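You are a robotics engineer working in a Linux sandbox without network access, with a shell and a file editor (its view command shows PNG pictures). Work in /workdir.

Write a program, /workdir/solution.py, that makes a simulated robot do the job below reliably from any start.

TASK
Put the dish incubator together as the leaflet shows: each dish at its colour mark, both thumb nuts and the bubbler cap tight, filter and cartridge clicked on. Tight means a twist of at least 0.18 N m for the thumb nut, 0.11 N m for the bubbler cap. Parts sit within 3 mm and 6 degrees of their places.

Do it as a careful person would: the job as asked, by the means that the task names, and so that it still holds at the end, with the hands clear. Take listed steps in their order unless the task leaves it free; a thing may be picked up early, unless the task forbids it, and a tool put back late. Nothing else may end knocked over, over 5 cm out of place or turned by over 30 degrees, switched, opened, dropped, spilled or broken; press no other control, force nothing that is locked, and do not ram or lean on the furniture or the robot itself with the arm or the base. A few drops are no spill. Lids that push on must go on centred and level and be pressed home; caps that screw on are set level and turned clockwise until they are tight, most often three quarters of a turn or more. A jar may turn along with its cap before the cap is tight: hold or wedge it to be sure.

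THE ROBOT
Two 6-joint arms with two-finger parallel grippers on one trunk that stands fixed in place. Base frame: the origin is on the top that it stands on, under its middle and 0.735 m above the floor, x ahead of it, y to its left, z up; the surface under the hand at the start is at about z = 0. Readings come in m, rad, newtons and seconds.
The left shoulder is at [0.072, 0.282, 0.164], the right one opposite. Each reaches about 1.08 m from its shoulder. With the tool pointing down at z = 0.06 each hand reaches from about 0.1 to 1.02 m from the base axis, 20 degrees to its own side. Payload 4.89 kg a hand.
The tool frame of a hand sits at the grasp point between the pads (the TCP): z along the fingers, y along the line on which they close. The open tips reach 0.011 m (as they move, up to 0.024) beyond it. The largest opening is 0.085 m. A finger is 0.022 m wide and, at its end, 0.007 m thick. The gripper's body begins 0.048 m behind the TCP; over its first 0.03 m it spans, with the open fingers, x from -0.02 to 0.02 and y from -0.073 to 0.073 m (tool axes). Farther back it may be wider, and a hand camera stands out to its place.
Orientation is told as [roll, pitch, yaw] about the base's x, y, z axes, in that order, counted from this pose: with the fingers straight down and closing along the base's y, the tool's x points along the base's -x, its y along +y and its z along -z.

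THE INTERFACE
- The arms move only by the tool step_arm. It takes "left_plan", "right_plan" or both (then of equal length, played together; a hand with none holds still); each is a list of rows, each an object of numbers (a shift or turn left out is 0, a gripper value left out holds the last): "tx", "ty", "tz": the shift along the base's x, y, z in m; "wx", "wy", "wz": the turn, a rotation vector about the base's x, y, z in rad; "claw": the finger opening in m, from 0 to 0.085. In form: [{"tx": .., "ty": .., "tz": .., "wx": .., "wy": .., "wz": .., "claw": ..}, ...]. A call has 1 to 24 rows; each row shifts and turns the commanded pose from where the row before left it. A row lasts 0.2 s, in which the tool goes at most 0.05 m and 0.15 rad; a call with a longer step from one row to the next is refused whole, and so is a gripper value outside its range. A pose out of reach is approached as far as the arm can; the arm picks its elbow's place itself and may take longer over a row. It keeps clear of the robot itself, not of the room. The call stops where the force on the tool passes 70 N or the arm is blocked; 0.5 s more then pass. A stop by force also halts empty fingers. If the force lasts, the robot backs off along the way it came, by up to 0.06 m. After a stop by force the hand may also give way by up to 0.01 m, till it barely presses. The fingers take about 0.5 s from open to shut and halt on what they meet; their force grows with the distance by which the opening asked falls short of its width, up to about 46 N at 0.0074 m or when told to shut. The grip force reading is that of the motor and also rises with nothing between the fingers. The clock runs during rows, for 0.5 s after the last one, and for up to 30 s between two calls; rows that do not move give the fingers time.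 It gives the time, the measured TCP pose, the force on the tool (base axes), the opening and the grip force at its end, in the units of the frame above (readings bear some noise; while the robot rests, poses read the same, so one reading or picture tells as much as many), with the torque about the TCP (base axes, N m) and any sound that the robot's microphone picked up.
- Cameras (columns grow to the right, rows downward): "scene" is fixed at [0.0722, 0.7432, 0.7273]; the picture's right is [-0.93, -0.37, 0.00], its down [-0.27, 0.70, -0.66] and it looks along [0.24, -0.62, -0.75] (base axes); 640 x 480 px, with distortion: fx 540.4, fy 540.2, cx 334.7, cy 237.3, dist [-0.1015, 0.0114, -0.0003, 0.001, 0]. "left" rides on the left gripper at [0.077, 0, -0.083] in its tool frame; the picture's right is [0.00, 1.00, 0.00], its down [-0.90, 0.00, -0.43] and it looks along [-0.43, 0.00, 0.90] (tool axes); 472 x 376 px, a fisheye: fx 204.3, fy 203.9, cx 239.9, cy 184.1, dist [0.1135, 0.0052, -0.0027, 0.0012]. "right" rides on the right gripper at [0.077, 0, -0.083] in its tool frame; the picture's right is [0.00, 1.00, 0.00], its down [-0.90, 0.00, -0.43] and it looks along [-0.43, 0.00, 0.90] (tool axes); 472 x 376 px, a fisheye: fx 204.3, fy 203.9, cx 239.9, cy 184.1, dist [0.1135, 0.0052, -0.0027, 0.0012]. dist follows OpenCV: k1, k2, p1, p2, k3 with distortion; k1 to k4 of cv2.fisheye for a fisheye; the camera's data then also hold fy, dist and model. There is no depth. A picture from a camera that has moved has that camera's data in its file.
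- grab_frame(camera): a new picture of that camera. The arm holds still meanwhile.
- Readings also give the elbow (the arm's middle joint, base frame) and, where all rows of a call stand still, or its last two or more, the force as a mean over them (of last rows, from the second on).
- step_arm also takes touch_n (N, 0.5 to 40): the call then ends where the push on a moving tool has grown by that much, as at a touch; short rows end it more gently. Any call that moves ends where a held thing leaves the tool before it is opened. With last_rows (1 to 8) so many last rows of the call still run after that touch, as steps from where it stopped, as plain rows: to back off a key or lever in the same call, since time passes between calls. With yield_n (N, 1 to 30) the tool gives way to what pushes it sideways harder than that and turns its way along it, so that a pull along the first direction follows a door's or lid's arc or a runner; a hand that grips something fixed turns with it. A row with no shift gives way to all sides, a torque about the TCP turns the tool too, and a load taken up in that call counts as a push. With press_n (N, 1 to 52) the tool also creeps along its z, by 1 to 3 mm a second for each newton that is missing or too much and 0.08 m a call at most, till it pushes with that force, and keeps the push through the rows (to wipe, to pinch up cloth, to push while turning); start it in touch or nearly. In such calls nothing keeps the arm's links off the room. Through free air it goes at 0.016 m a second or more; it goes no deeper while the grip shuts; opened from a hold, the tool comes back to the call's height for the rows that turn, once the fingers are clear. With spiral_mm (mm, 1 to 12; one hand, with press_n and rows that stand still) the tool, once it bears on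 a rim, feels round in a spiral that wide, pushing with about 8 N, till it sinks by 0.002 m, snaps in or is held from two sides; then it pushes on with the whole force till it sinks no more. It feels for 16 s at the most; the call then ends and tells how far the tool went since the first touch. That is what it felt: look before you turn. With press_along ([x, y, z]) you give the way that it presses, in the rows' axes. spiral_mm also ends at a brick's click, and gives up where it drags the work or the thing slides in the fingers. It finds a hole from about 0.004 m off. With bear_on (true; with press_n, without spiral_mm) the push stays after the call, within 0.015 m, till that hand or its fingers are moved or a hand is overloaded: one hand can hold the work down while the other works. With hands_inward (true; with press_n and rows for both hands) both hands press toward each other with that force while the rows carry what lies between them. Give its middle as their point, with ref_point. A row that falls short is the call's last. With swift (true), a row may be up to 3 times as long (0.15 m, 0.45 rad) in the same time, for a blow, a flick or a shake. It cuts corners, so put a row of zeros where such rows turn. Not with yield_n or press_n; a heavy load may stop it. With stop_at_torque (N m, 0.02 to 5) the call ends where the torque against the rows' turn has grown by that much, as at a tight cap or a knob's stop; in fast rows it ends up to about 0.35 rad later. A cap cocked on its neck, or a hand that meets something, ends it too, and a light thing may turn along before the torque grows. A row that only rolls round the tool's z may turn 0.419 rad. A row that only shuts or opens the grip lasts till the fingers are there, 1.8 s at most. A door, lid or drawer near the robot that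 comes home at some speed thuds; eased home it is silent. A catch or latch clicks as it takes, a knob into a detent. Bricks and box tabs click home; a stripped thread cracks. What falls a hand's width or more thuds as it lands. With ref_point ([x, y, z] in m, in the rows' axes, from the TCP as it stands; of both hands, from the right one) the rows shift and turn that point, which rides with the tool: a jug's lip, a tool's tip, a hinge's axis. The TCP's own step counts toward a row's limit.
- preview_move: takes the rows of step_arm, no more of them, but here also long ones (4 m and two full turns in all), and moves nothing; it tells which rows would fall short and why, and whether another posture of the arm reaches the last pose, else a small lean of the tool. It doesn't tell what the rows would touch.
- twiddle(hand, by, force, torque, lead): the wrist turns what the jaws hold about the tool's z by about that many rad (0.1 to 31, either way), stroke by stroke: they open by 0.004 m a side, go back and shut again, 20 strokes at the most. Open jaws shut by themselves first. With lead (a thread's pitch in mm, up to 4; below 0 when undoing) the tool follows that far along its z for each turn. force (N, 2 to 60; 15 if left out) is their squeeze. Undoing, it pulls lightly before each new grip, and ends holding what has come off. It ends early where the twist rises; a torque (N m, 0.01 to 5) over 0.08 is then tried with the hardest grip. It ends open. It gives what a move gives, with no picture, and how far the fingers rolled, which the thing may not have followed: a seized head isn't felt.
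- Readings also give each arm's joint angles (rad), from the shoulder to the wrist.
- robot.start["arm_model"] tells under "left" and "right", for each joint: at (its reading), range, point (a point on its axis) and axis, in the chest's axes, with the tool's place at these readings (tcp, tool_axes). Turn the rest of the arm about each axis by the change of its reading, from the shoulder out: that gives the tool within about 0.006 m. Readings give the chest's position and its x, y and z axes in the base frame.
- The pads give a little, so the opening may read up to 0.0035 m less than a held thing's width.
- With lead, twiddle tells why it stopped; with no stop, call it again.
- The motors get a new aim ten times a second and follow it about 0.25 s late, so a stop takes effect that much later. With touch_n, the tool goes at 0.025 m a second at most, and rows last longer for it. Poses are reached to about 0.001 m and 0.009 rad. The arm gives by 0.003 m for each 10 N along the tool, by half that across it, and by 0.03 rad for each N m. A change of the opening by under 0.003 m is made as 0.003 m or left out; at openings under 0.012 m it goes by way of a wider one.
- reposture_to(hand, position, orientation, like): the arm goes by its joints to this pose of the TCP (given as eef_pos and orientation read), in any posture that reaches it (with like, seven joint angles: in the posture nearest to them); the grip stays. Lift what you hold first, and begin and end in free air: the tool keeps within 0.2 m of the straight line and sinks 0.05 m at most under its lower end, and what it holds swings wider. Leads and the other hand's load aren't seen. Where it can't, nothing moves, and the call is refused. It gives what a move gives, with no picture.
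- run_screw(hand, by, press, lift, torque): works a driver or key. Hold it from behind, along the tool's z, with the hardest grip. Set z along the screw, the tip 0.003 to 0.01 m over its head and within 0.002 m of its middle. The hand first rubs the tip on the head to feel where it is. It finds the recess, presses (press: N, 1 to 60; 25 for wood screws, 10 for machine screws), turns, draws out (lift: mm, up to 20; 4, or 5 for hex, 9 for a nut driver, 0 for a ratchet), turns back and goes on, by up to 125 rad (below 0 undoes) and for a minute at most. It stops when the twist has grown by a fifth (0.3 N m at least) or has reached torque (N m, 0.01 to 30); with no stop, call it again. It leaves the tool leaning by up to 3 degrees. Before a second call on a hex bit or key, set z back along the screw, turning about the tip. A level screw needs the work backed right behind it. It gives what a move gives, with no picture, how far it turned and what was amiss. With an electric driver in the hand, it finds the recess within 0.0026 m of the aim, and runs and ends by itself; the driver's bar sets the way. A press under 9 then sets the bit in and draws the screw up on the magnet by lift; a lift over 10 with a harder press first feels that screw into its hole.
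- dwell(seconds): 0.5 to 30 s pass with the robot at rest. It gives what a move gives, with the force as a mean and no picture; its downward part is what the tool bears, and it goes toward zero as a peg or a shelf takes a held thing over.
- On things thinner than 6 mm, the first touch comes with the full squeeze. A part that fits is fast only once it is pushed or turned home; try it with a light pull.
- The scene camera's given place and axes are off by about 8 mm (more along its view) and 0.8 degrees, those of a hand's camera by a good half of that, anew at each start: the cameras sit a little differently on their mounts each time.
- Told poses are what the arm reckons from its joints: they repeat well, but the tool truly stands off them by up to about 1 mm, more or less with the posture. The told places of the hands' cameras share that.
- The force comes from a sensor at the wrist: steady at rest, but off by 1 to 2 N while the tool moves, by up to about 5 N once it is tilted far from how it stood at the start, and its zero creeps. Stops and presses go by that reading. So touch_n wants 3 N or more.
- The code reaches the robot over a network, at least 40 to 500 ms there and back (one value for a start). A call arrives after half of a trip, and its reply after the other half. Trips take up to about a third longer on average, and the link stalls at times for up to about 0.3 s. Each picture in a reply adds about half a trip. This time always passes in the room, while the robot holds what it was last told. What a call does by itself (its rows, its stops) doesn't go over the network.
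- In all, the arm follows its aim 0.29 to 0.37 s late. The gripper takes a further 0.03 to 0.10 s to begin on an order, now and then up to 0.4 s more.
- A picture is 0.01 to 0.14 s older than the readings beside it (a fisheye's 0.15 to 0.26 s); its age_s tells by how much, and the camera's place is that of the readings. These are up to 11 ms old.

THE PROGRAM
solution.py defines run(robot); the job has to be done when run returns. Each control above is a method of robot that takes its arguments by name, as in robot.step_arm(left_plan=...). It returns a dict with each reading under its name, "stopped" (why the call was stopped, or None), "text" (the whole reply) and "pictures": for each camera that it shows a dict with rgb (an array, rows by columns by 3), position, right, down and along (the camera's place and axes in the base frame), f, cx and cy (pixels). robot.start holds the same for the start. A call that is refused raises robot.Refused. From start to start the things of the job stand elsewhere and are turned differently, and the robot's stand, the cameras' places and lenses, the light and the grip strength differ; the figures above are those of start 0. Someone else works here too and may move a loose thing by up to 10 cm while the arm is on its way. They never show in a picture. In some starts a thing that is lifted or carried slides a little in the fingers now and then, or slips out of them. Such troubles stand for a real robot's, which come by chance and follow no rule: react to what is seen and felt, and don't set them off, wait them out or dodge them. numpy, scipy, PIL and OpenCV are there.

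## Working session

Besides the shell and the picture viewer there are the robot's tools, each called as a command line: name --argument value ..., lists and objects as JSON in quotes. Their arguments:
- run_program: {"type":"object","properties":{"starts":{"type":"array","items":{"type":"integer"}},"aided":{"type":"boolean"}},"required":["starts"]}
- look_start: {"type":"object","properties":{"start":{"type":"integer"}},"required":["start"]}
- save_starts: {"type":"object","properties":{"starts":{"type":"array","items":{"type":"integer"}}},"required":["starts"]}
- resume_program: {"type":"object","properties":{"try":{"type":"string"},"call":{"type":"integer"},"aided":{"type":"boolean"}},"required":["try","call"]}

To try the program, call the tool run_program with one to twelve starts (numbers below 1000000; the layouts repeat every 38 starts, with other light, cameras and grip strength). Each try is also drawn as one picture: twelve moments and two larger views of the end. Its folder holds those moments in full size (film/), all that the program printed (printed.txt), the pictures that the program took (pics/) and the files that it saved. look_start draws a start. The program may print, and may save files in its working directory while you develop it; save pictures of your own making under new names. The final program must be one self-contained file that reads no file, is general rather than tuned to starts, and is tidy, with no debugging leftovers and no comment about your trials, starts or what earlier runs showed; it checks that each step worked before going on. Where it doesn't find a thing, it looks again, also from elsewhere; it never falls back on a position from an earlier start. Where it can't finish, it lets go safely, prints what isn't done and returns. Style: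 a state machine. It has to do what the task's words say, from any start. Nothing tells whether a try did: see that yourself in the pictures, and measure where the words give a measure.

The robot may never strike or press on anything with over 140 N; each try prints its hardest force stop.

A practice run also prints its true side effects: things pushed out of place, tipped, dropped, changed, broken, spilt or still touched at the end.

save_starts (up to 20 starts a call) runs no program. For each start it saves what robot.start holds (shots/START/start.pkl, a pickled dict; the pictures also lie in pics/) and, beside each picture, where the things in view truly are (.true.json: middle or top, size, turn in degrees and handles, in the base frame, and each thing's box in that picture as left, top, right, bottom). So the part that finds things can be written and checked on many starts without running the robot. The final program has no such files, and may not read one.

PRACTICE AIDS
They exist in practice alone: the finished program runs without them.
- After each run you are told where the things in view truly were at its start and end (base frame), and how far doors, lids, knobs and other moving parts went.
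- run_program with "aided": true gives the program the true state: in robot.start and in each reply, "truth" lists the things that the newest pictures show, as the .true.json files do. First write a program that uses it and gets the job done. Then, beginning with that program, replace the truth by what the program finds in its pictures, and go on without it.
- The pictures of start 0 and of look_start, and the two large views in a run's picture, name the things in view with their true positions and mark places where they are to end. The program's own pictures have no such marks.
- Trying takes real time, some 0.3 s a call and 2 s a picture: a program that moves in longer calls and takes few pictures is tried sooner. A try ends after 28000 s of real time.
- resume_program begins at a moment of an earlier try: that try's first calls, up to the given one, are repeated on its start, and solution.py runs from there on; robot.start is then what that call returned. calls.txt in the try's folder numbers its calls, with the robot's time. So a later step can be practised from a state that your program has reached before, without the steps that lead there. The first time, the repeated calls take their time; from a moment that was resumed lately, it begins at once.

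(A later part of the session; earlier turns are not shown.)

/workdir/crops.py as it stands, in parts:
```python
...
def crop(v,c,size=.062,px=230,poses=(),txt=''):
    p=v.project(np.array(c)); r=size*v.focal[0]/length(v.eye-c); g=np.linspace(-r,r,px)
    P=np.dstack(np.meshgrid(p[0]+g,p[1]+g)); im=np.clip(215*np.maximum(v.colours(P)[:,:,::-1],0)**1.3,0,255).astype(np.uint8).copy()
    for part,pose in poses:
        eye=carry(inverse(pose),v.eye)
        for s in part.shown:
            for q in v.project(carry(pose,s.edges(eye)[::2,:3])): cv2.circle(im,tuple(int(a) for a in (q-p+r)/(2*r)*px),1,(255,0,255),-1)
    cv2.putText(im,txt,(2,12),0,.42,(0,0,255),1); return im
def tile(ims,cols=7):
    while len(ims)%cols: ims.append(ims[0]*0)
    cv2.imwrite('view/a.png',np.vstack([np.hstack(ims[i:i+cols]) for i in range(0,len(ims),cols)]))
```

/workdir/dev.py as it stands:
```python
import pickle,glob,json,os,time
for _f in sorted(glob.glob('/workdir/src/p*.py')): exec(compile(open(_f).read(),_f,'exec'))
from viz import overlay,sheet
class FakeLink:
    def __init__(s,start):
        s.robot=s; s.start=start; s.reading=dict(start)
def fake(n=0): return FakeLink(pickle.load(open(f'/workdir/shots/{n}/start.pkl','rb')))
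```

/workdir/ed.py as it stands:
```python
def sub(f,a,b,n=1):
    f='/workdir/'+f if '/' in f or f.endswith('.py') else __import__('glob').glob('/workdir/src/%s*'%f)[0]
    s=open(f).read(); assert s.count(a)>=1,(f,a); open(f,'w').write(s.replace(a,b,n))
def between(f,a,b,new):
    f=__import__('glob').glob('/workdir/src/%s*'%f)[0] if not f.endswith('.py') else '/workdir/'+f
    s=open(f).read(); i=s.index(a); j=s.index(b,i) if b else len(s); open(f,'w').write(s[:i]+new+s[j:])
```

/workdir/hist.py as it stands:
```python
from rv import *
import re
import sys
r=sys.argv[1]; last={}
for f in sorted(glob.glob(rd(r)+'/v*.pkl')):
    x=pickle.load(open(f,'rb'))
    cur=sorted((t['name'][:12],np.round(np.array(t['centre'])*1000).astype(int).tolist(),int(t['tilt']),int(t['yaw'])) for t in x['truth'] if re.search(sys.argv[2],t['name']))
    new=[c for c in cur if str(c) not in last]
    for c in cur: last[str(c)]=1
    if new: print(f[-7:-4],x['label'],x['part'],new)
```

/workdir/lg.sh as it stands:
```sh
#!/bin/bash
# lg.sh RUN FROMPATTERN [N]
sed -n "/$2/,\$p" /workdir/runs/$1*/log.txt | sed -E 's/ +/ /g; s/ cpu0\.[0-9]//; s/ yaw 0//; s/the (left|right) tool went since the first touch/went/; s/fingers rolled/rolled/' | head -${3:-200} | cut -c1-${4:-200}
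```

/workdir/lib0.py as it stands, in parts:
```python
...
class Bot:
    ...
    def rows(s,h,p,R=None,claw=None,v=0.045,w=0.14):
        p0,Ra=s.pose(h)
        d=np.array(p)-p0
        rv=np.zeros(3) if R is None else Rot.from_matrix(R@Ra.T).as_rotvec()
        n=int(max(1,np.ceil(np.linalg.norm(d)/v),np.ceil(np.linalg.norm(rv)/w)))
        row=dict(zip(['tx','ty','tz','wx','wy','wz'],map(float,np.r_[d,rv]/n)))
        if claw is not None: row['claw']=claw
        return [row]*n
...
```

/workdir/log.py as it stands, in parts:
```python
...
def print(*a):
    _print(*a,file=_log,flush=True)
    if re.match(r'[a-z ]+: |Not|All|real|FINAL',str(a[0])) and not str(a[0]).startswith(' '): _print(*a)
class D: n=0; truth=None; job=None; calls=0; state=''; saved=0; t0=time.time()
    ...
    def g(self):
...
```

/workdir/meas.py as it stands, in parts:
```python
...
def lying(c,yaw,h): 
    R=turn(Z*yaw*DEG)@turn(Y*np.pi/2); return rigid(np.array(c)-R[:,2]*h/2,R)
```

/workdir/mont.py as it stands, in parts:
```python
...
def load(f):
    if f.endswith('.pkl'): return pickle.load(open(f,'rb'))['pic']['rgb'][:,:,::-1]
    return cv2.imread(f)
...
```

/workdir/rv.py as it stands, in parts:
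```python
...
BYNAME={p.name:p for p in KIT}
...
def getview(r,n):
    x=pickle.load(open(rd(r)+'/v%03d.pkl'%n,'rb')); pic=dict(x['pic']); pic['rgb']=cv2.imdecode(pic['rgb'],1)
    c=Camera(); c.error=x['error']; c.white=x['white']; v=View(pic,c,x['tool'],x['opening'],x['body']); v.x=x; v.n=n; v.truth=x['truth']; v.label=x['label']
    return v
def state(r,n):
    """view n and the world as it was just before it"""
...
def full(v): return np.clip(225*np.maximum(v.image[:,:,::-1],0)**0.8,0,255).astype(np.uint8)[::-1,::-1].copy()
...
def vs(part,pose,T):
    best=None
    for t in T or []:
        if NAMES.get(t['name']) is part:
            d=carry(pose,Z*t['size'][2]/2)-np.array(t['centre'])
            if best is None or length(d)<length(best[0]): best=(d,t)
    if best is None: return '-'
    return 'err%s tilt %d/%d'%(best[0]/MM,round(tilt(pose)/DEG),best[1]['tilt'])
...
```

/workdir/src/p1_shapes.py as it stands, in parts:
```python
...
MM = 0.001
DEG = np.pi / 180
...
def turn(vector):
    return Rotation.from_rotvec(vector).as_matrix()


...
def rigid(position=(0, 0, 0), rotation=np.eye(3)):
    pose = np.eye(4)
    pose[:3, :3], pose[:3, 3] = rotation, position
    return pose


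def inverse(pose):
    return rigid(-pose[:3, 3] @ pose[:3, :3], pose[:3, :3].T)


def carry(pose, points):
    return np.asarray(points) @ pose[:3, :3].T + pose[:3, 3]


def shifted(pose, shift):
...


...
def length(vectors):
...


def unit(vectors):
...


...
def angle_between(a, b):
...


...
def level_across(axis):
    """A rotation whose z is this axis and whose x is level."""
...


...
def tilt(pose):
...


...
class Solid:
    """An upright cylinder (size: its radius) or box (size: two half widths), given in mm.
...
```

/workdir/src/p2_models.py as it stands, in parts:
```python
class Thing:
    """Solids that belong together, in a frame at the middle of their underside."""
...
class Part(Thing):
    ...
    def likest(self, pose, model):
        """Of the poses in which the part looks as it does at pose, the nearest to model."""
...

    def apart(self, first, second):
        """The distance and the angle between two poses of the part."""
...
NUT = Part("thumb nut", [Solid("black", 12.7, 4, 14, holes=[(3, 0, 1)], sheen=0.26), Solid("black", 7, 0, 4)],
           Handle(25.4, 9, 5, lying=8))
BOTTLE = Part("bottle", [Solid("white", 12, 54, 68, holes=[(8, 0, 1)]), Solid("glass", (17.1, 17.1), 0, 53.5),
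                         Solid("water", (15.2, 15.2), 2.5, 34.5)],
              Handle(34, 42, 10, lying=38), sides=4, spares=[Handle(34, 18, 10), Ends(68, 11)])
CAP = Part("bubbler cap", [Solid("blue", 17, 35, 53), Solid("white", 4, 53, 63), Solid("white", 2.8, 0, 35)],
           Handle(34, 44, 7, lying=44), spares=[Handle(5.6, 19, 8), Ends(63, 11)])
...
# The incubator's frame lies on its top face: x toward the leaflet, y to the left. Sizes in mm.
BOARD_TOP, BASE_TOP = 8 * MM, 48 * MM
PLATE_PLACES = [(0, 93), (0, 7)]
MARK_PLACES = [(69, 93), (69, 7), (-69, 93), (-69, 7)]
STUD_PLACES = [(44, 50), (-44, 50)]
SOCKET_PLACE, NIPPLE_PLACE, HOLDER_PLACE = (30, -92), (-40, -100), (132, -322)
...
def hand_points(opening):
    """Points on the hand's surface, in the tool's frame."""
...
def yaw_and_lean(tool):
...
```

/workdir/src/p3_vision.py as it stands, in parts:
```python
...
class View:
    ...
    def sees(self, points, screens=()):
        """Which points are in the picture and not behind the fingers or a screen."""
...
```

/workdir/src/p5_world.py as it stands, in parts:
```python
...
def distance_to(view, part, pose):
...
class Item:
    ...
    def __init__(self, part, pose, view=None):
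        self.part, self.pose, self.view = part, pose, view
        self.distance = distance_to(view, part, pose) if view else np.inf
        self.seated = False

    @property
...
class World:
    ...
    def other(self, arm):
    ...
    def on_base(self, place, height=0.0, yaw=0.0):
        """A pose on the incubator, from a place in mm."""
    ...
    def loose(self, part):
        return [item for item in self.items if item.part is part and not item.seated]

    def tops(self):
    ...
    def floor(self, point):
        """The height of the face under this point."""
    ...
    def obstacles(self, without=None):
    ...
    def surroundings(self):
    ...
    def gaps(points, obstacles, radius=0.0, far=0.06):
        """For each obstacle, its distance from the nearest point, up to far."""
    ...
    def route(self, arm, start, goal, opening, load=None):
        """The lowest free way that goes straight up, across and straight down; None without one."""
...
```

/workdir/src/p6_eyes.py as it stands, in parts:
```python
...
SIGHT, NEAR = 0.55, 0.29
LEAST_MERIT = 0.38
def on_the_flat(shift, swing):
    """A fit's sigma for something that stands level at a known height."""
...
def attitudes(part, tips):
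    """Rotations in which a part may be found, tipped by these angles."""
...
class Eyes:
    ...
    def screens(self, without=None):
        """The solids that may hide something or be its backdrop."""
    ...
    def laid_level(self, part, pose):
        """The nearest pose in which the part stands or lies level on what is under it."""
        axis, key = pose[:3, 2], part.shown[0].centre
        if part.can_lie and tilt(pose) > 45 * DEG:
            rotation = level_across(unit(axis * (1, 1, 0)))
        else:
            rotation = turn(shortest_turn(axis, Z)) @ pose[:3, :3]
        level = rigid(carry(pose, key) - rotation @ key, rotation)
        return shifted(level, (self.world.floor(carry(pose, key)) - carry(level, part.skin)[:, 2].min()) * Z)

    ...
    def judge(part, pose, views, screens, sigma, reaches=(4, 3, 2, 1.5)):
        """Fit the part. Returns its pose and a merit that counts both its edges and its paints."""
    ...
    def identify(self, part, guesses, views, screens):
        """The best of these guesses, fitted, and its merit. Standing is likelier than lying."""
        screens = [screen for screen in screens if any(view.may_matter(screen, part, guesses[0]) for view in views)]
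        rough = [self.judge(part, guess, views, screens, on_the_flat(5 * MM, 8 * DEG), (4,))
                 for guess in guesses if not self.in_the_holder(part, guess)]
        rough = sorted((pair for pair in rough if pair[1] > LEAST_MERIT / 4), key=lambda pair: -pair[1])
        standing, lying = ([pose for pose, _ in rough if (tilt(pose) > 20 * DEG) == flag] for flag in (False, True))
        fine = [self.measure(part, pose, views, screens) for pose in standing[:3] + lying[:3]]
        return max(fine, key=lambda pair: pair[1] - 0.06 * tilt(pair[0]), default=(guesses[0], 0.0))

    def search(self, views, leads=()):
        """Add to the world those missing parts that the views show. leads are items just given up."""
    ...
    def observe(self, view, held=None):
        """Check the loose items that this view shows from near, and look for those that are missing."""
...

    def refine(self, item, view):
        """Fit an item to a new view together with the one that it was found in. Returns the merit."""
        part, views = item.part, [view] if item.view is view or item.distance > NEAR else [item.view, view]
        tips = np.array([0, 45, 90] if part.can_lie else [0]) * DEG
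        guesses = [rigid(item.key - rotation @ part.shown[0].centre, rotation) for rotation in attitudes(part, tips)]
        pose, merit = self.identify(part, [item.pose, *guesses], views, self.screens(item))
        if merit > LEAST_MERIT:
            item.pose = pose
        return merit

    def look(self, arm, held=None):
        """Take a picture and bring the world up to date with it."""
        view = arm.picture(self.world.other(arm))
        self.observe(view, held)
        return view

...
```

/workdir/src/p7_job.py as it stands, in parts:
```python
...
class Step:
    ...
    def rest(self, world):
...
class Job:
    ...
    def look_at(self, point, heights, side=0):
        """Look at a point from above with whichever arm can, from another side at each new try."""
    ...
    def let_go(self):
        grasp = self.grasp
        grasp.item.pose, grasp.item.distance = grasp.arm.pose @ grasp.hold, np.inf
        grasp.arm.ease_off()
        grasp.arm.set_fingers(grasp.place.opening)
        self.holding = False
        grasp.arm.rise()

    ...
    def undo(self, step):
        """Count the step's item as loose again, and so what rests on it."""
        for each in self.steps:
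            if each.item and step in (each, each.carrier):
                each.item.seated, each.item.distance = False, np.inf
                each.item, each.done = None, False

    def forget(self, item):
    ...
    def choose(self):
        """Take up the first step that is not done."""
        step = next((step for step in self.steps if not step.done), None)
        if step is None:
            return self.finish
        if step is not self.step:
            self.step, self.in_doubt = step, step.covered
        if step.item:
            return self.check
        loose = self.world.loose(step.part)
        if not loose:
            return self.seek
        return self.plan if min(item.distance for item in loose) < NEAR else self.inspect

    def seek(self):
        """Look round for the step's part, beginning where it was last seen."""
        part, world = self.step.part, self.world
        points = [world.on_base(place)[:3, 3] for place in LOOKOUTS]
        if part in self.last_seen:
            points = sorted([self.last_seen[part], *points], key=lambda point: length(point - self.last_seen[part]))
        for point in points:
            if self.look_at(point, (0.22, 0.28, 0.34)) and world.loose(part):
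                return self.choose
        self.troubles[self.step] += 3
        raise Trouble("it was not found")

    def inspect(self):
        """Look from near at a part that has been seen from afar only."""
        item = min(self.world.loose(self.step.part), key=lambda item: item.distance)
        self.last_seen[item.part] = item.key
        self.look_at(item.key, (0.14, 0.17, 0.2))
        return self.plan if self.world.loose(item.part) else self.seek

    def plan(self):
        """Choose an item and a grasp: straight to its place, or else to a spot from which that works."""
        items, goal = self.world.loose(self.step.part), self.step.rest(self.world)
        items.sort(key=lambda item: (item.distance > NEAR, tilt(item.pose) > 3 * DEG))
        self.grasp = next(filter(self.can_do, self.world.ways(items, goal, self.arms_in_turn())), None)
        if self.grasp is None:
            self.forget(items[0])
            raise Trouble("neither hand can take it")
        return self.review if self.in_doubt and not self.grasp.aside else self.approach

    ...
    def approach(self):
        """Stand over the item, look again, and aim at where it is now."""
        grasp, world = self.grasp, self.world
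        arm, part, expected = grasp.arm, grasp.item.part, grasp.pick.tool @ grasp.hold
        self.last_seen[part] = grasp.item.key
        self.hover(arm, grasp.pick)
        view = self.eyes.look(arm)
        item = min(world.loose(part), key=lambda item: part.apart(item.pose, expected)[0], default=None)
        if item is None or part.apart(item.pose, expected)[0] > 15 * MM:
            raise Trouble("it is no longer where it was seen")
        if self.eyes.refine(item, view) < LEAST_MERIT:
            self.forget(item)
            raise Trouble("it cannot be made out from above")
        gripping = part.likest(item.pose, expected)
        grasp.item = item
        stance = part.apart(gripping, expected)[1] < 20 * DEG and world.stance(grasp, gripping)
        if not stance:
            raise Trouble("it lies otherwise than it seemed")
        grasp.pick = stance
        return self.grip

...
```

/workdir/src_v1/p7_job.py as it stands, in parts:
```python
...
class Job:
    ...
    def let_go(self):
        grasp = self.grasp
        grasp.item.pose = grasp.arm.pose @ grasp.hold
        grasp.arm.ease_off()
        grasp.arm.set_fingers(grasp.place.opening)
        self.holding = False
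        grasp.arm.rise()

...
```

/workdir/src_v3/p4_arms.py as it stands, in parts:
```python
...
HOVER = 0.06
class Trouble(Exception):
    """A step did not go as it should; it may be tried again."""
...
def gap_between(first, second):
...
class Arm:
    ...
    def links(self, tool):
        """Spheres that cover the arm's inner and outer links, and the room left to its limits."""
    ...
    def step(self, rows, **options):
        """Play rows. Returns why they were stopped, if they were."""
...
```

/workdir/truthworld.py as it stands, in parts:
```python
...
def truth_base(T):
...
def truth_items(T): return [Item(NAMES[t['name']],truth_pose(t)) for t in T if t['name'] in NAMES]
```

```bash
cd /workdir && cat > e8.py <<'E'
from ed import *
sub('p6','''        rough = [self.judge(part, guess, views, screens, on_the_flat(5 * MM, 8 * DEG), (4,))
''','''        reaches, count = ((8, 4), 6) if part is BOTTLE else ((4,), 3)
        rough = [self.judge(part, guess, views, screens, on_the_flat(5 * MM, 8 * DEG), reaches)
''')
sub('p6','standing[:3] + lying[:3]','standing[:3] + lying[:count]')
between('p6','    def refine(self','    def look(self','''    def refine(self, item, views):
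        """Fit an item to these views together. Returns whether they agree on it."""
        part = item.part
        tips = np.array([0, 45, 90] if part.can_lie else [0]) * DEG
        pivots = [solid.centre for solid in (part.shown[::2] if part is BOTTLE else part.shown[:1])]
        guesses = [rigid(carry(item.pose, pivot) - rotation @ pivot, rotation)
                   for pivot, rotation in itertools.product(pivots, attitudes(part, tips))]
        pose, merit = self.identify(part, [item.pose, *guesses], views, self.screens(item))
        if merit > LEAST_MERIT:
            item.pose = pose
        return merit > LEAST_MERIT

''')
between('p7','        view = self.eyes.look(arm)\n        item = min(','        if not stance:','''        views = [grasp.item.view] * int(grasp.item.distance < NEAR) + [self.eyes.look(arm)]
        item = min(world.loose(part), key=lambda item: part.apart(item.pose, expected)[0], default=None)
        if item is None or part.apart(item.pose, expected)[0] > (70 if part is BOTTLE else 20) * MM:
            raise Trouble("it is no longer where it was seen")
        if not (self.eyes.refine(item, views) or self.eyes.refine(item, views[-1:])):
            self.forget(item)
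            raise Trouble("it cannot be made out from above")
        grasp.item, (shift, swing) = item, part.apart(item.pose, expected)
        stance = shift < 15 * MM and swing < 20 * DEG and world.stance(grasp, part.likest(item.pose, expected))
''')
E
python3 e8.py; python3 t27.py 2>&1 | grep -v -i "warn\|ret"; cat > t31.py <<'E'
from crops import *
import multiprocessing as mp
def cases():
    for f in sorted(sum((glob.glob('runs/%s*/v*.pkl'%a) for a in sys.argv[2:]),[])):
        x=pickle.load(open(f,'rb'))
        if x['label']=='approach' and re.search(sys.argv[1],x['part']): yield f.split('/')[1],int(f[-7:-4])
def one(k):
    v,w,e=state('/workdir/runs/'+k[0],k[1]); part=BYNAME[v.x['part']]; exp=shifted(v.tool,-HOVER*Z)@v.x['hold']
    near=lambda: min(w.loose(part),key=lambda i:part.apart(i.pose,exp)[0],default=None)
    it=near()
    if it is None or part.apart(it.pose,exp)[0]>.01: return k,None,'other',None
    views=[it.view]*int(it.distance<NEAR)+[v]; e.observe(v); it=near(); ns=[u.n for u in views]
    if it is None or part.apart(it.pose,exp)[0]>(70 if part is BOTTLE else 20)*MM: return k,ns,'lost',exp
    how='joint' if e.refine(it,views) else 'single' if e.refine(it,views[-1:]) else 'unclear'
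    return k,ns,how+' '+vs(part,it.pose,v.truth),it.pose
if __name__=='__main__':
    R=mp.Pool(2).map(one,list(cases())); ims=[]
    for k,ns,s,p in R:
        n=[float(a) for a in re.findall(r'-?[0-9.]+',s)]
        if s!='other' and (not s.startswith('joint') or len(n)<5 or length(np.array(n[:3]))>2.2 or abs(n[3]-n[4])>3):
            V=[getview('/workdir/runs/'+k[0],i) for i in ns]; part=BYNAME[V[-1].x['part']]; print(k[0],ns,part.name,s)
            ims+=[crop(v,carry(p,part.middle),size=max(.035,1.1*part.bound),poses=[(part,p)],txt='%s %d'%(k[0][9:],v.n)) for v in V]
    print(len(R),'cases')
    if ims: tile(ims[:32],8)
E
time python3 t31.py . 027 024
```

```text
lying 24 good 18 right but weak 2 wrong accepted 2 med merit 0.62 med err 1.5
standing board 74 good 70 right but weak 0 wrong accepted 0 med merit 0.72 med err 1.3
standing table 0 good 0 right but weak 0 wrong accepted 0 med merit nan med err nan
027_start104 [27, 46] thumb nut joint err[-0.6 -0.4 -1. ] tilt 0/10
027_start104 [55, 56] bubbler cap lost
027_start111 [18, 34] thumb nut joint err[-0.7  3.3  5.3] tilt 4/0
027_start111 [25, 46] bubbler cap joint err[ 0.3 -0.5 -3.5] tilt 0/0
027_start76 [32, 33] cover lost
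027_start76 [33, 34] cover joint err[-1.1  8.1  3.3] tilt 9/15
027_start85 [18, 36] thumb nut single err[0.2 2.3 4.4] tilt 42/43
027_start85 [36, 37] thumb nut joint err[-0.   1.6  2.6] tilt 42/43
027_start87 [10, 12] dish plate lost
027_start87 [46] bottle unclear err[ 0.2 -0.5 -0.9] tilt 90/90
027_start87 [52] bottle unclear err[-2.   0.6 -0.9] tilt 90/90
027_start87 [66] bottle unclear err[ 2.   4.1 -0.9] tilt 90/90
027_start87 [94] bottle unclear err[-0.6 -0.4 -0.9] tilt 90/90
027_start88 [13, 14] dish plate joint err[ 2.4 -0.2 -0.5] tilt 0/0
027_start88 [17, 35] thumb nut joint err[-1.7 -1.6 -0. ] tilt 0/0
027_start88 [17, 51] cartridge unclear err[-0.6 -2.9 -0.2] tilt 90/90
205 cases
real	1m14.512s
user	2m12.387s
sys	0m0.809s
```

View /workdir/view/a.png

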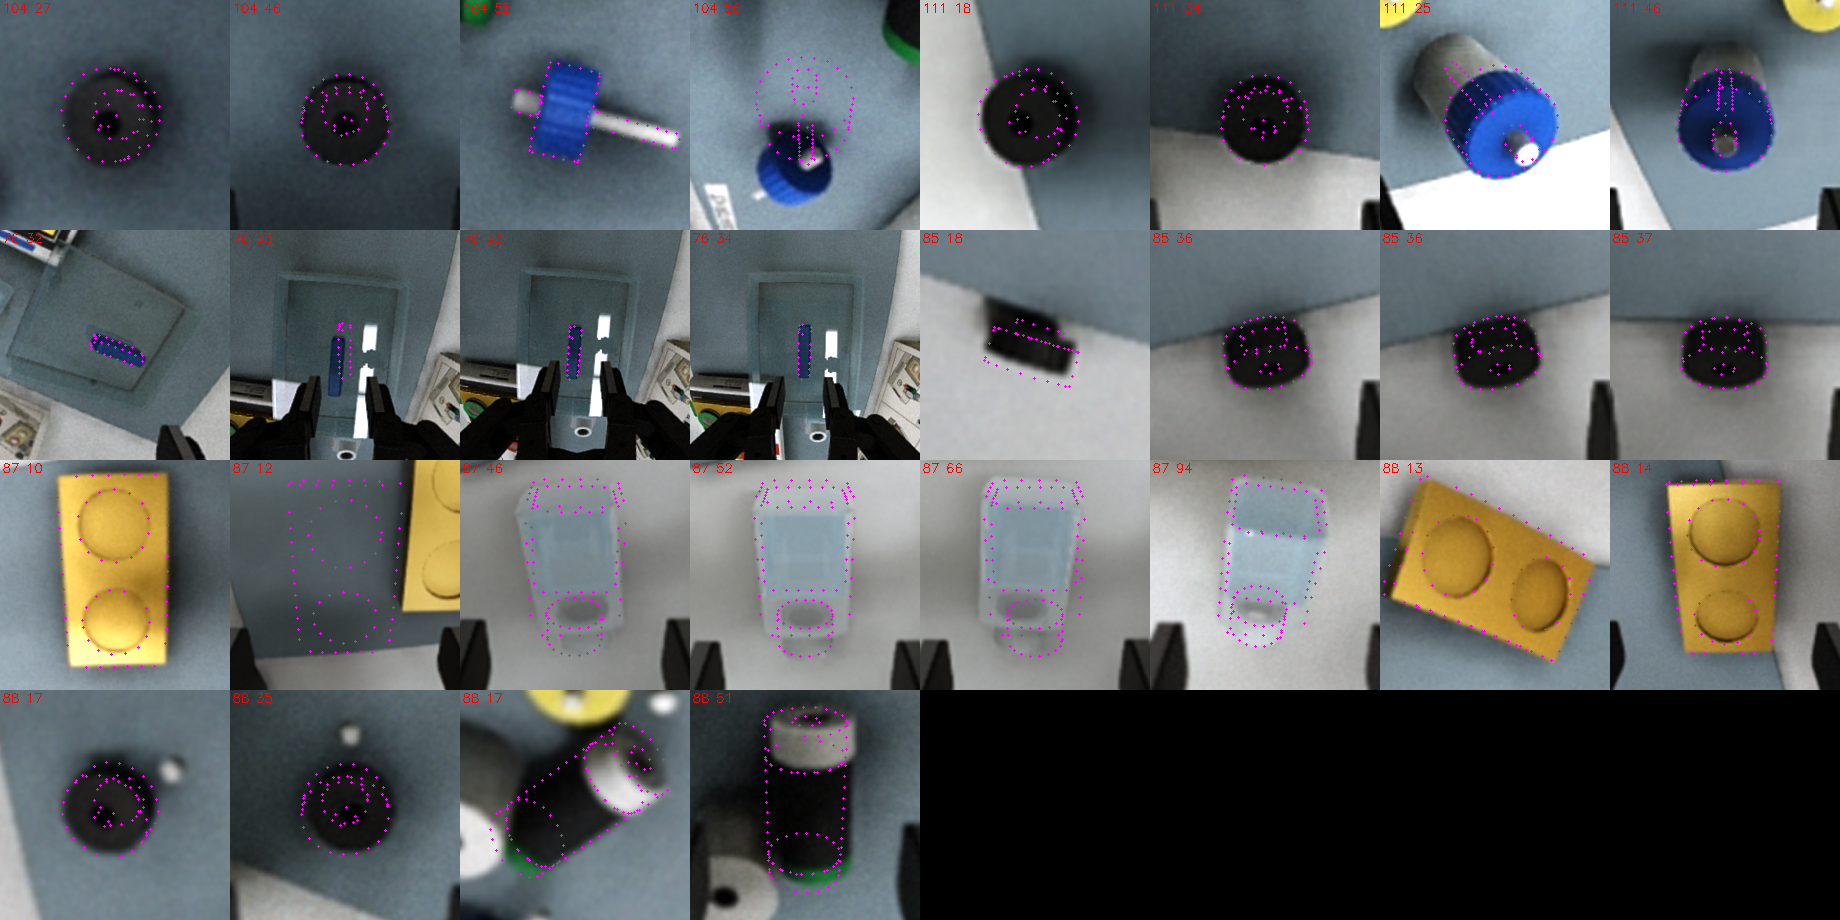

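```bash
cd /workdir && ./lg.sh 027_start104 'check    bottle' 8 150; cat > e9.py <<'E'
from ed import *
between('p7','        loose = self.world.loose(step.part)\n','    def seek','''        return self.inspect if self.world.loose(step.part) else self.seek

''')
between('p7','    def inspect(self):','        self.grasp = next(filter(self.can_do','''    def inspect(self):
        """Look at the part from straight above."""
        item = self.world.loose(self.step.part)[0]
        self.last_seen[item.part] = item.key
        view = self.look_at(carry(item.pose, item.part.middle), (0.14, 0.17, 0.2))
        items = self.world.loose(item.part)
        if not items:
            raise Trouble("it is no longer where it was seen")
        if view and item in items:
            item.seen_in(view)
        return self.plan

    def plan(self):
        """Choose an item and a grasp: straight to its place, or else to a spot from which that works."""
        items, goal = self.world.loose(self.step.part), self.step.rest(self.world)
''')
sub('p5','''        self.part, self.pose, self.view = part, pose, view
        self.distance = distance_to(view, part, pose) if view else np.inf
        self.seated = False
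''','''        self.part, self.pose, self.seated = part, pose, False
        self.seen_in(view)

    def seen_in(self, view):
        self.view, self.distance = view, distance_to(view, self.part, self.pose) if view else np.inf
''')
sub('p5','''        return [item for item in self.items if item.part is part and not item.seated]
''','''        """The items of this part that are still to be set, the level and well seen ones first."""
        items = [item for item in self.items if item.part is part and not item.seated]
        return sorted(items, key=lambda item: (tilt(item.pose) > 3 * DEG, item.distance))
''')
sub('p7','''        grasp.item.pose, grasp.item.distance = grasp.arm.pose @ grasp.hold, np.inf
''','''        grasp.item.pose = grasp.arm.pose @ grasp.hold
        grasp.item.seen_in(None)
''')
sub('p7','''                each.item.seated, each.item.distance = False, np.inf
''','''                each.item.seated = False
''')
sub('p6','''        return shifted(level, (self.world.floor(carry(pose, key)) - carry(level, part.skin)[:, 2].min()) * Z)''',
'''        floor = self.world.floor(carry(pose, key)) + (TUBE_PLAY if part is CAP and tilt(level) < 45 * DEG else 0)
        return shifted(level, (floor - carry(level, part.skin)[:, 2].min()) * Z)''')
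sub('p2','''BOARD_TOP, BASE_TOP = 8 * MM, 48 * MM
''','''BOARD_TOP, BASE_TOP = 8 * MM, 48 * MM
TUBE_PLAY = 3 * MM  # under the tube of a cap that hangs in the holder
''')
E
python3 e9.py; cat plan2.py; ls runs | grep -E "^02[56]" | tr '\n' ' '
```

```text
check bottle c254 v52 t808 r1686 
inspect bubbler cap c258 v53 t818 r1698 
plan bubbler cap c260 v54 t824 r1706 cpu1.4 left lean 0/0 gap 10.0/10.0 aside True
approach bubbler cap c264 v54 t832 r1716 err[-0.2 0.4 -0. ] tilt 90/90
grip bubbler cap c267 v55 t839 r1728 w 62.8
put_aside bubbler cap c271 v55 t852 r1754 
inspect bubbler cap c275 v55 t861 r1763 
plan bubbler cap c276 v56 t861 r1765 right lean 45/45 gap 4.7/10.0 aside False
"""plan the whole job offline from the states saved by survey runs"""
from rv import *
from plan_test import plan
import sys
def load_state(d):
    S=pickle.load(open(sorted(glob.glob(d+'/s*.pkl'))[0],'rb')); L=fake(0); L.start['arm_model']=S['model']
    w=World([Arm(L,'left'),Arm(L,'right')]); w.base,w.bench,w.leaflet_shift=S['base'],S['bench'],S['shift']
    for a in w.arms: L.reading[a.side+'_eef_pos']=a.rest[:3,3]
    w.items=[Item(BYNAME[n],p) for n,p,_ in S['items']]; T=[]
    for f in sorted(glob.glob(d+'/v*.pkl'))[2:]: T+=pickle.load(open(f,'rb'))['truth']
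    return w,S,T
if __name__=='__main__':
  np.set_printoptions(precision=1)
  for d in sys.argv[1:]:
    w,S,T=load_state(d); n=int(d.split('start')[1]); out=''; bad=[]
    for i in w.items:
        r=vs(i.part,i.pose,T); v=[float(x) for x in __import__('re').findall(r'-?[0-9.]+',r)] if r!='-' else [99]*5
        if length(np.array(v[:3]))>4 or abs(v[3]-v[4])>5: bad.append((i.part.name,r))
    for s in leaflet_steps(S['marks']):
        its=w.loose(s.part); goal=s.rest(w)
        if not its: out+=' ?'; it=Item(s.part,goal); w.items.append(it)
        else:
            g,c=plan(w,sorted(its,key=lambda i:tilt(i.pose)),goal); out+=c if c=='.' else ' %s:%s '%(s.part.name,c); it=g.item if g else its[0]
        s.item=it; it.seated=True; it.pose=s.final(w)
    print(n,n%38,out,bad,flush=True)
025_start52 025_start53 025_start54 025_start55 025_start56 025_start57 025_start58 025_start59 025_start60 025_start61 025_start62 025_start63 026_start108 026_start64 026_start65 026_start66 026_start67 026_start68 026_start69 026_start71 026_start72 026_start73 026_start74 026_start75 
```

```bash
cd /workdir && ./lg.sh 027_start104 'check    bottle' 16 150 | tail -8; python3 hist.py 027_start104 cap; python3 hist.py 025_start53 'bottle|board'; python3 hist.py 026_start108 'bottle|board'; python3 hist.py 027_start83 'bottle|nut'; python3 - <<'E'
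from rv import *
ims=[]
for r in ('025_start53','026_start108'):
    v=getview(r,1); ims.append(cv2.resize(full(v),None,fx=1.7,fy=1.7,interpolation=cv2.INTER_CUBIC))
cv2.imwrite('view/a.png',np.hstack(ims))
for n in (15,32,7):
    s=pickle.load(open('shots/%d/start.pkl'%n,'rb')); print(n,[np.add(s['arm_model'][a]['point'][0],s['chest position'])/MM for a in ('left','right')])
E
```

```text
approach bubbler cap c279 v56 t867 r1773 err[-12.5 -51.1 -0. ] tilt 90/90
bubbler cap: it is no longer where it was seen
recover bubbler cap c280 v57 t870 r1775 
seek bubbler cap c284 v57 t874 r1781 
inspect bubbler cap c287 v58 t877 r1785 
plan bubbler cap c289 v59 t883 r1792 left lean 45/45 gap 4.7/10.0 aside False
approach bubbler cap c293 v59 t892 r1803 err[-0. 0.7 -0. ] tilt 90/90
grip bubbler cap c296 v60 t898 r1811 w 34.0
000 survey None [('bubbler cap', [389, -336, 25], 90, -157)]
022 deliver dish plate [('bubbler cap', [387, -334, 25], 90, 127)]
055 inspect bubbler cap [('bubbler cap', [394, -188, 25], 90, 180)]
056 approach bubbler cap [('bubbler cap', [407, -136, 25], 90, 147)]
060 deliver bubbler cap [('bubbler cap', [272, -76, 173], 1, 52)]
061 check bubbler cap [('bubbler cap', [273, -77, 108], 0, 52)]
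062 approach gas filter [('bubbler cap', [273, -77, 99], 0, 53)]
064 inspect gas filter [('bubbler cap', [272, -77, 99], 0, 52)]
067 inspect gas filter [('bubbler cap', [273, -76, 99], 0, 52)]
000 survey None [('humidifier b', [33, -277, 34], 0, 28)]
002 survey None [('incubator ki', [322, 44, 23], 0, -99)]
000 survey None [('humidifier b', [95, -559, 18], 90, 156)]
002 survey None [('incubator ki', [308, -209, 23], 0, -93)]
000 survey None [('humidifier b', [286, -328, 38], 14, 149), ('thumb nut', [178, -298, 13], 90, 171), ('thumb nut', [261, -240, 15], 0, -80)]
15 [array([ 59.8, 420.1, 164.1]), array([  59.8, -419.9,  164.1])]
32 [array([ 60. , 419.9, 164. ]), array([  60. , -420.1,  164. ])]
7 [array([ 60. , 420. , 164.1]), array([  60. , -420. ,  164.1])]
```

View /workdir/view/a.png

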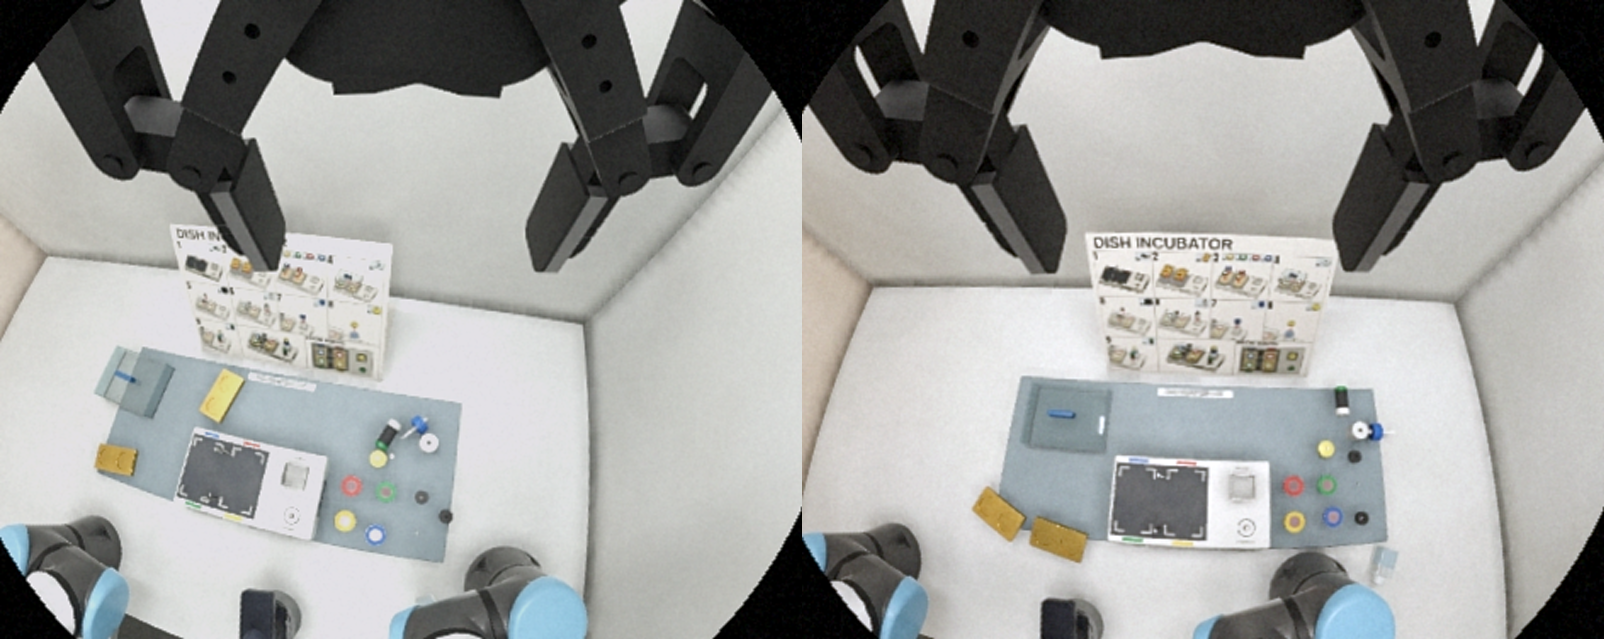

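```bash
cd /workdir && cat plan_test.py; cat > t32.py <<'E'
from rv import *
def world(r,n,extra):
    v,w,e=state(r,n); T=getview(r,1).truth+getview(r,2).truth; w.base=w.bench=truth_base(T); w.items=[]
    for i in truth_items(getview(r,1).truth): w.items.append(i)
    return w
def rep(w,it,goal):
    for name in ('grasps','detours'):
        t=time.time(); G=list(itertools.islice(getattr(w,name)(it,goal,w.arms),3))
        print(it.part.name,name,['%s w%.0f lean %.0f/%.0f gap %.1f'%(g.arm.side,g.handle.width/MM,*(length(yaw_and_lean(p.tool)[1])/DEG for p in (g.pick,g.place)),g.pick.gap/MM)+(' route' if w.route(g.arm,g.arm.rest,g.pick.tool,g.pick.opening) else ' NOROUTE')+(' on' if w.route(g.arm,g.pick.tool,g.place.tool,g.handle.width,g) else ' NOON') for g in G],round(time.time()-t,1))
if __name__=='__main__':
  for r,ax in (('025_start53',None),('026_start108',156)):
    w=world(r,2,0); it=w.loose(BOTTLE)[0]
    if ax: R=turn(Z*ax*DEG)@turn(Y*90*DEG); it.pose=rigid(np.array([.095,-.559,.0172])-R[:,2]*.034,R)
    rep(w,it,w.on_base(SOCKET_PLACE))
  w=world('027_start83',2,0); it=w.loose(NUT)[-1]
  for ax in (171,81,-9,-99):
    R=turn(Z*ax*DEG)@turn(Y*90*DEG); it.pose=rigid(np.array([.178,-.298,.0127])-R[:,2]*.007,R); print(ax,carry(inverse(w.base),it.key)/MM); rep(w,it,w.on_base(STUD_PLACES[0],.044))
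E
python3 t32.py
```

```text
from dev import *
import sys,truth_tab
exec(open('/workdir/truthworld.py').read())
np.set_printoptions(precision=3,suppress=True,linewidth=200)
def world_of(n):
    T=truth_tab.things(n); L=fake(n); w=World([Arm(L,'left'),Arm(L,'right')]); w.base=w.bench=truth_base(T); w.items=truth_items(T)
    lf=[t for t in T if 'leaflet' in t['name']]
    if lf: w.leaflet_shift=carry(inverse(w.bench),lf[0]['centre'])[1]
    for a in w.arms: L.reading[a.side+'_eef_pos']=a.rest[:3,3]
    return w,T
def ok(w,g):
    a=g.arm; th=w.route(a,a.rest,g.pick.tool,g.pick.opening)
    return bool(th and w.route(a,g.pick.tool,g.place.tool,g.handle.width,g))
def plan(w,items,goal):
    g=next((g for g in w.ways(items,goal,w.arms) if ok(w,g)),None)
    if not g: return g,'X'
    if g.item not in items: return None,'c'
    return g,('e' if isinstance(g.handle,Ends) else 'd' if g.aside else '.' if min(g.pick.gap,g.place.gap)>ROOMY else 't')
if __name__=='__main__':
  for n in map(int,sys.argv[1:]):
    w,T=world_of(n); steps=leaflet_steps(dict(zip(('blue','red','green','yellow'),MARK_PLACES))); out=''; t0=time.time()
    for s in steps:
        its=w.loose(s.part); goal=s.rest(w)
        if not its: out+=' ?'; it=Item(s.part,goal); w.items.append(it)
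        elif tilt(its[0].pose)>25*DEG and len(its)==1:
            it=its[0]; p0=it.pose; h=max(x.centre[2]+x.half[2] for x in s.part.solids); c=carry(p0,Z*h/2); out+=' '+s.part.name.split()[-1][:4]+':'
            for k in range(8):
                it.pose=rigid(c,turn(k*45*DEG*Z))@shifted(p0,-c)
                if w.gaps(carry(it.pose,s.part.skin),w.obstacles(it)[:1]+w.obstacles(it)[2:]).min()<-3*MM: out+='_'; continue
                out+=plan(w,[it],goal)[1]
        else:
            g,c=plan(w,sorted(its,key=lambda i:tilt(i.pose)),goal); out+=c if c=='.' else ' %s:%s '%(s.part.name,c); it=g.item if g else its[0]
        s.item=it; it.seated=True; it.pose=s.final(w)
    print(n,out,'%ds'%(time.time()-t0),flush=True)
bottle grasps [] 0.3
bottle detours [] 0.3
bottle grasps [] 0.0
bottle detours ['right w34 lean 30/30 gap 5.5 route on', 'right w34 lean 30/30 gap 5.5 route on', 'right w34 lean 30/30 gap 5.5 route on'] 5.5
171 [   7.3 -397.4  -35.3]
thumb nut grasps [] 0.1
thumb nut detours [] 0.1
81 [   9.2 -395.2  -35.3]
thumb nut grasps ['left w25 lean 30/60 gap 2.4 route on', 'left w25 lean 30/60 gap 2.4 route on', 'left w25 lean 30/60 gap 4.6 route on'] 0.8
thumb nut detours [] 2.4
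-9 [  11.3 -397.1  -35.3]
thumb nut grasps [] 0.1
thumb nut detours [] 0.1
-99 [   9.4 -399.2  -35.3]
thumb nut grasps ['left w25 lean 15/75 gap 3.3 route on'] 0.3
thumb nut detours [] 0.7
```

```bash
cd /workdir && cat > t33.py <<'E'
from t32 import *
from crops import crop,tile
def why(w,it,handle,leans,slide=0):
  pose=it.pose
  n=it.part.sides or 18
  if n>4 and tilt(pose)>.2: pose=rigid(pose[:3,3],level_across(pose[:3,2]))
  for arm in w.arms:
    for lean in leans:
        hold=handle.hold(lean*DEG,tilt(it.pose),slide)
        for k in range(n):
            tool=pose@rigid(rotation=turn(k*2*np.pi/n*Z))@inverse(hold)
            if abs(tool[2,1])>.3 or angle_between(tool[:3,2],-Z)>62*DEG: continue
            shut=carry(tool,hand_points(handle.width)); rows=[]
            for rise in (0,HOVER,2*HOVER):
                t=shifted(tool,rise*Z); inner,outer,room=arm.links(t); hand=np.c_[shut[::5]+rise*Z,np.zeros(len(shut[::5]))]; o=w.other(arm); mv=np.vstack([hand,outer])
                rows.append([room,gap_between(hand,inner)-.03,gap_between(mv,np.vstack(o.links(o.rest)[:2]))-.012,w.gaps(mv[:,:3],w.surroundings(),mv[:,3]).min()-.012,w.gaps(outer[:,:3],w.obstacles(),outer[:,3]).min()-.015,w.gaps(shut,w.obstacles(it)).min()])
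            r=np.min(rows,0)
            if r.min()>-.03: print(arm.side,lean,'wrist bearing %.0f'%(np.arctan2(-tool[1,2],-tool[0,2])/DEG),'lim/self/other/surr/obst/hand',np.round(r/MM),np.argmin(rows,0))
if __name__=='__main__':
  w=world('025_start53',2,0); why(w,w.loose(BOTTLE)[0],BOTTLE.handle,(-60,-45,-30,-15,0,15,30,45,60))
  w=world('027_start83',2,0); it=w.loose(NUT)[-1]
  for ax in (171,-9):
    R=turn(Z*ax*DEG)@turn(Y*90*DEG); it.pose=rigid(np.array([.178,-.298,.0127])-R[:,2]*.007,R); print(ax); why(w,it,NUT.handle,(-90,-45,45,90))
  v=getview('027_start83',1); tile([crop(v,(.178,-.298,.013),.04,400),crop(v,(.286,-.328,.038),.06,400),crop(getview('025_start53',1),(0,0,.1),.16,400),crop(getview('025_start53',0),(0,0,.1),.16,400)],4)
E
python3 t33.py
```

```text
right -60 wrist bearing 118 lim/self/other/surr/obst/hand [ -8.  40. 241. -18.  45.   4.] [0 2 0 0 0 0]
right 60 wrist bearing 118 lim/self/other/surr/obst/hand [148.  39. 241. -18.  45.  32.] [0 2 0 0 0 0]
171
left -90 wrist bearing 171 lim/self/other/surr/obst/hand [145. 404.   7.  48.  45.  -3.] [2 2 1 0 0 0]
left 90 wrist bearing -99 lim/self/other/surr/obst/hand [145. 405. -22.  48.  45.  -3.] [2 2 0 0 0 0]
-9
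left -90 wrist bearing -9 lim/self/other/surr/obst/hand [145. 405. -21.  48.  45.  -3.] [2 2 0 0 0 0]
left -45 wrist bearing -9 lim/self/other/surr/obst/hand [ 58. 315.  61.  48. -17. -13.] [2 2 2 0 0 0]
left 45 wrist bearing -9 lim/self/other/surr/obst/hand [ 58. 325.  59.  48. -17. -12.] [2 2 2 0 0 0]
left 90 wrist bearing 81 lim/self/other/surr/obst/hand [145. 404.   9.  48.  45.  -3.] [2 2 1 0 0 0]
right -45 wrist bearing -9 lim/self/other/surr/obst/hand [ 84.   7. 432.  39. -17. -13.] [0 2 2 2 0 0]
```

View /workdir/view/a.png

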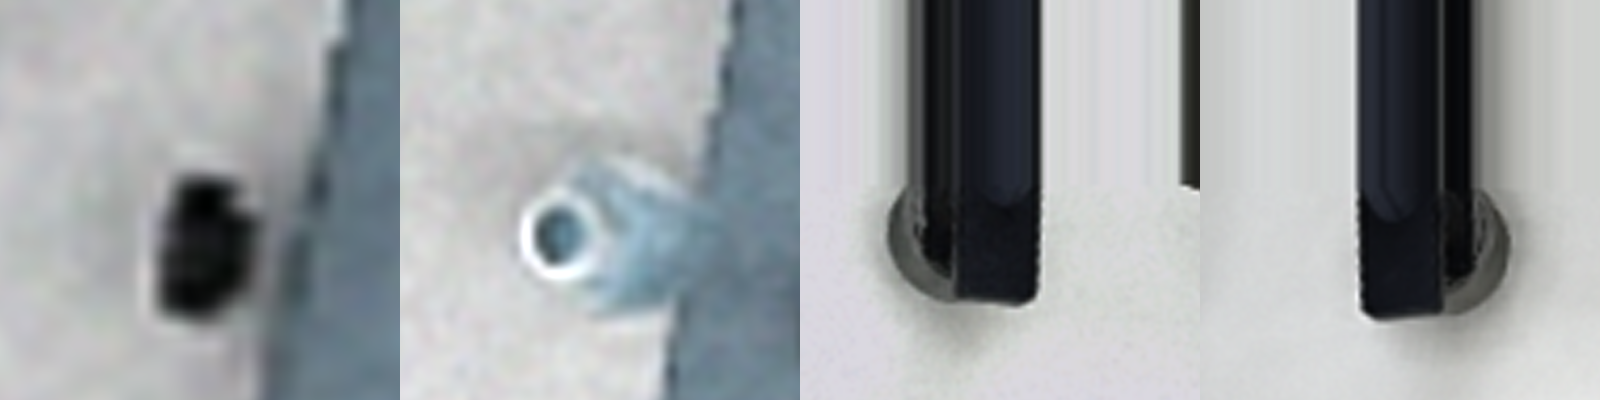

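```bash
cd /workdir && cat > t34.py <<'E'
from crops import *
C=[]
for f in sorted(glob.glob('runs/02[5-7]*/v0[0-6]*.pkl')):
    x=pickle.load(open(f,'rb')); p=x['pic']; d=np.array([0,0,.12])-p['position']
    if int(f[-7:-4])>9 and unit(d)@p['along']>.62: C.append((length(d),f,np.arctan2(-d[1],-d[0])/DEG,p['position'][2]))
C.sort(); ims=[]; used=[]
M=Thing([Solid('black',42,0,50),Solid('black',(45,20),50,75),Solid('black',20,75,400)]); M.shown=M.solids
for d,f,b,z in C:
    v=getview('/workdir/'+f[:-9],int(f[-7:-4]))
    if not v.sees(np.array([[0,0,0.],[0,0,.1],[0,0,.17]])).all() or any(abs(b-u)<7 for u in used): continue
    used.append(b); ims.append(crop(v,(0,0,.1),.16,400,[(M,np.eye(4))],'%s b%.0f z%.2f'%(f[5:],b,z)))
tile(ims[:8],4)
E
python3 t34.py
```

```text
(no output)
```

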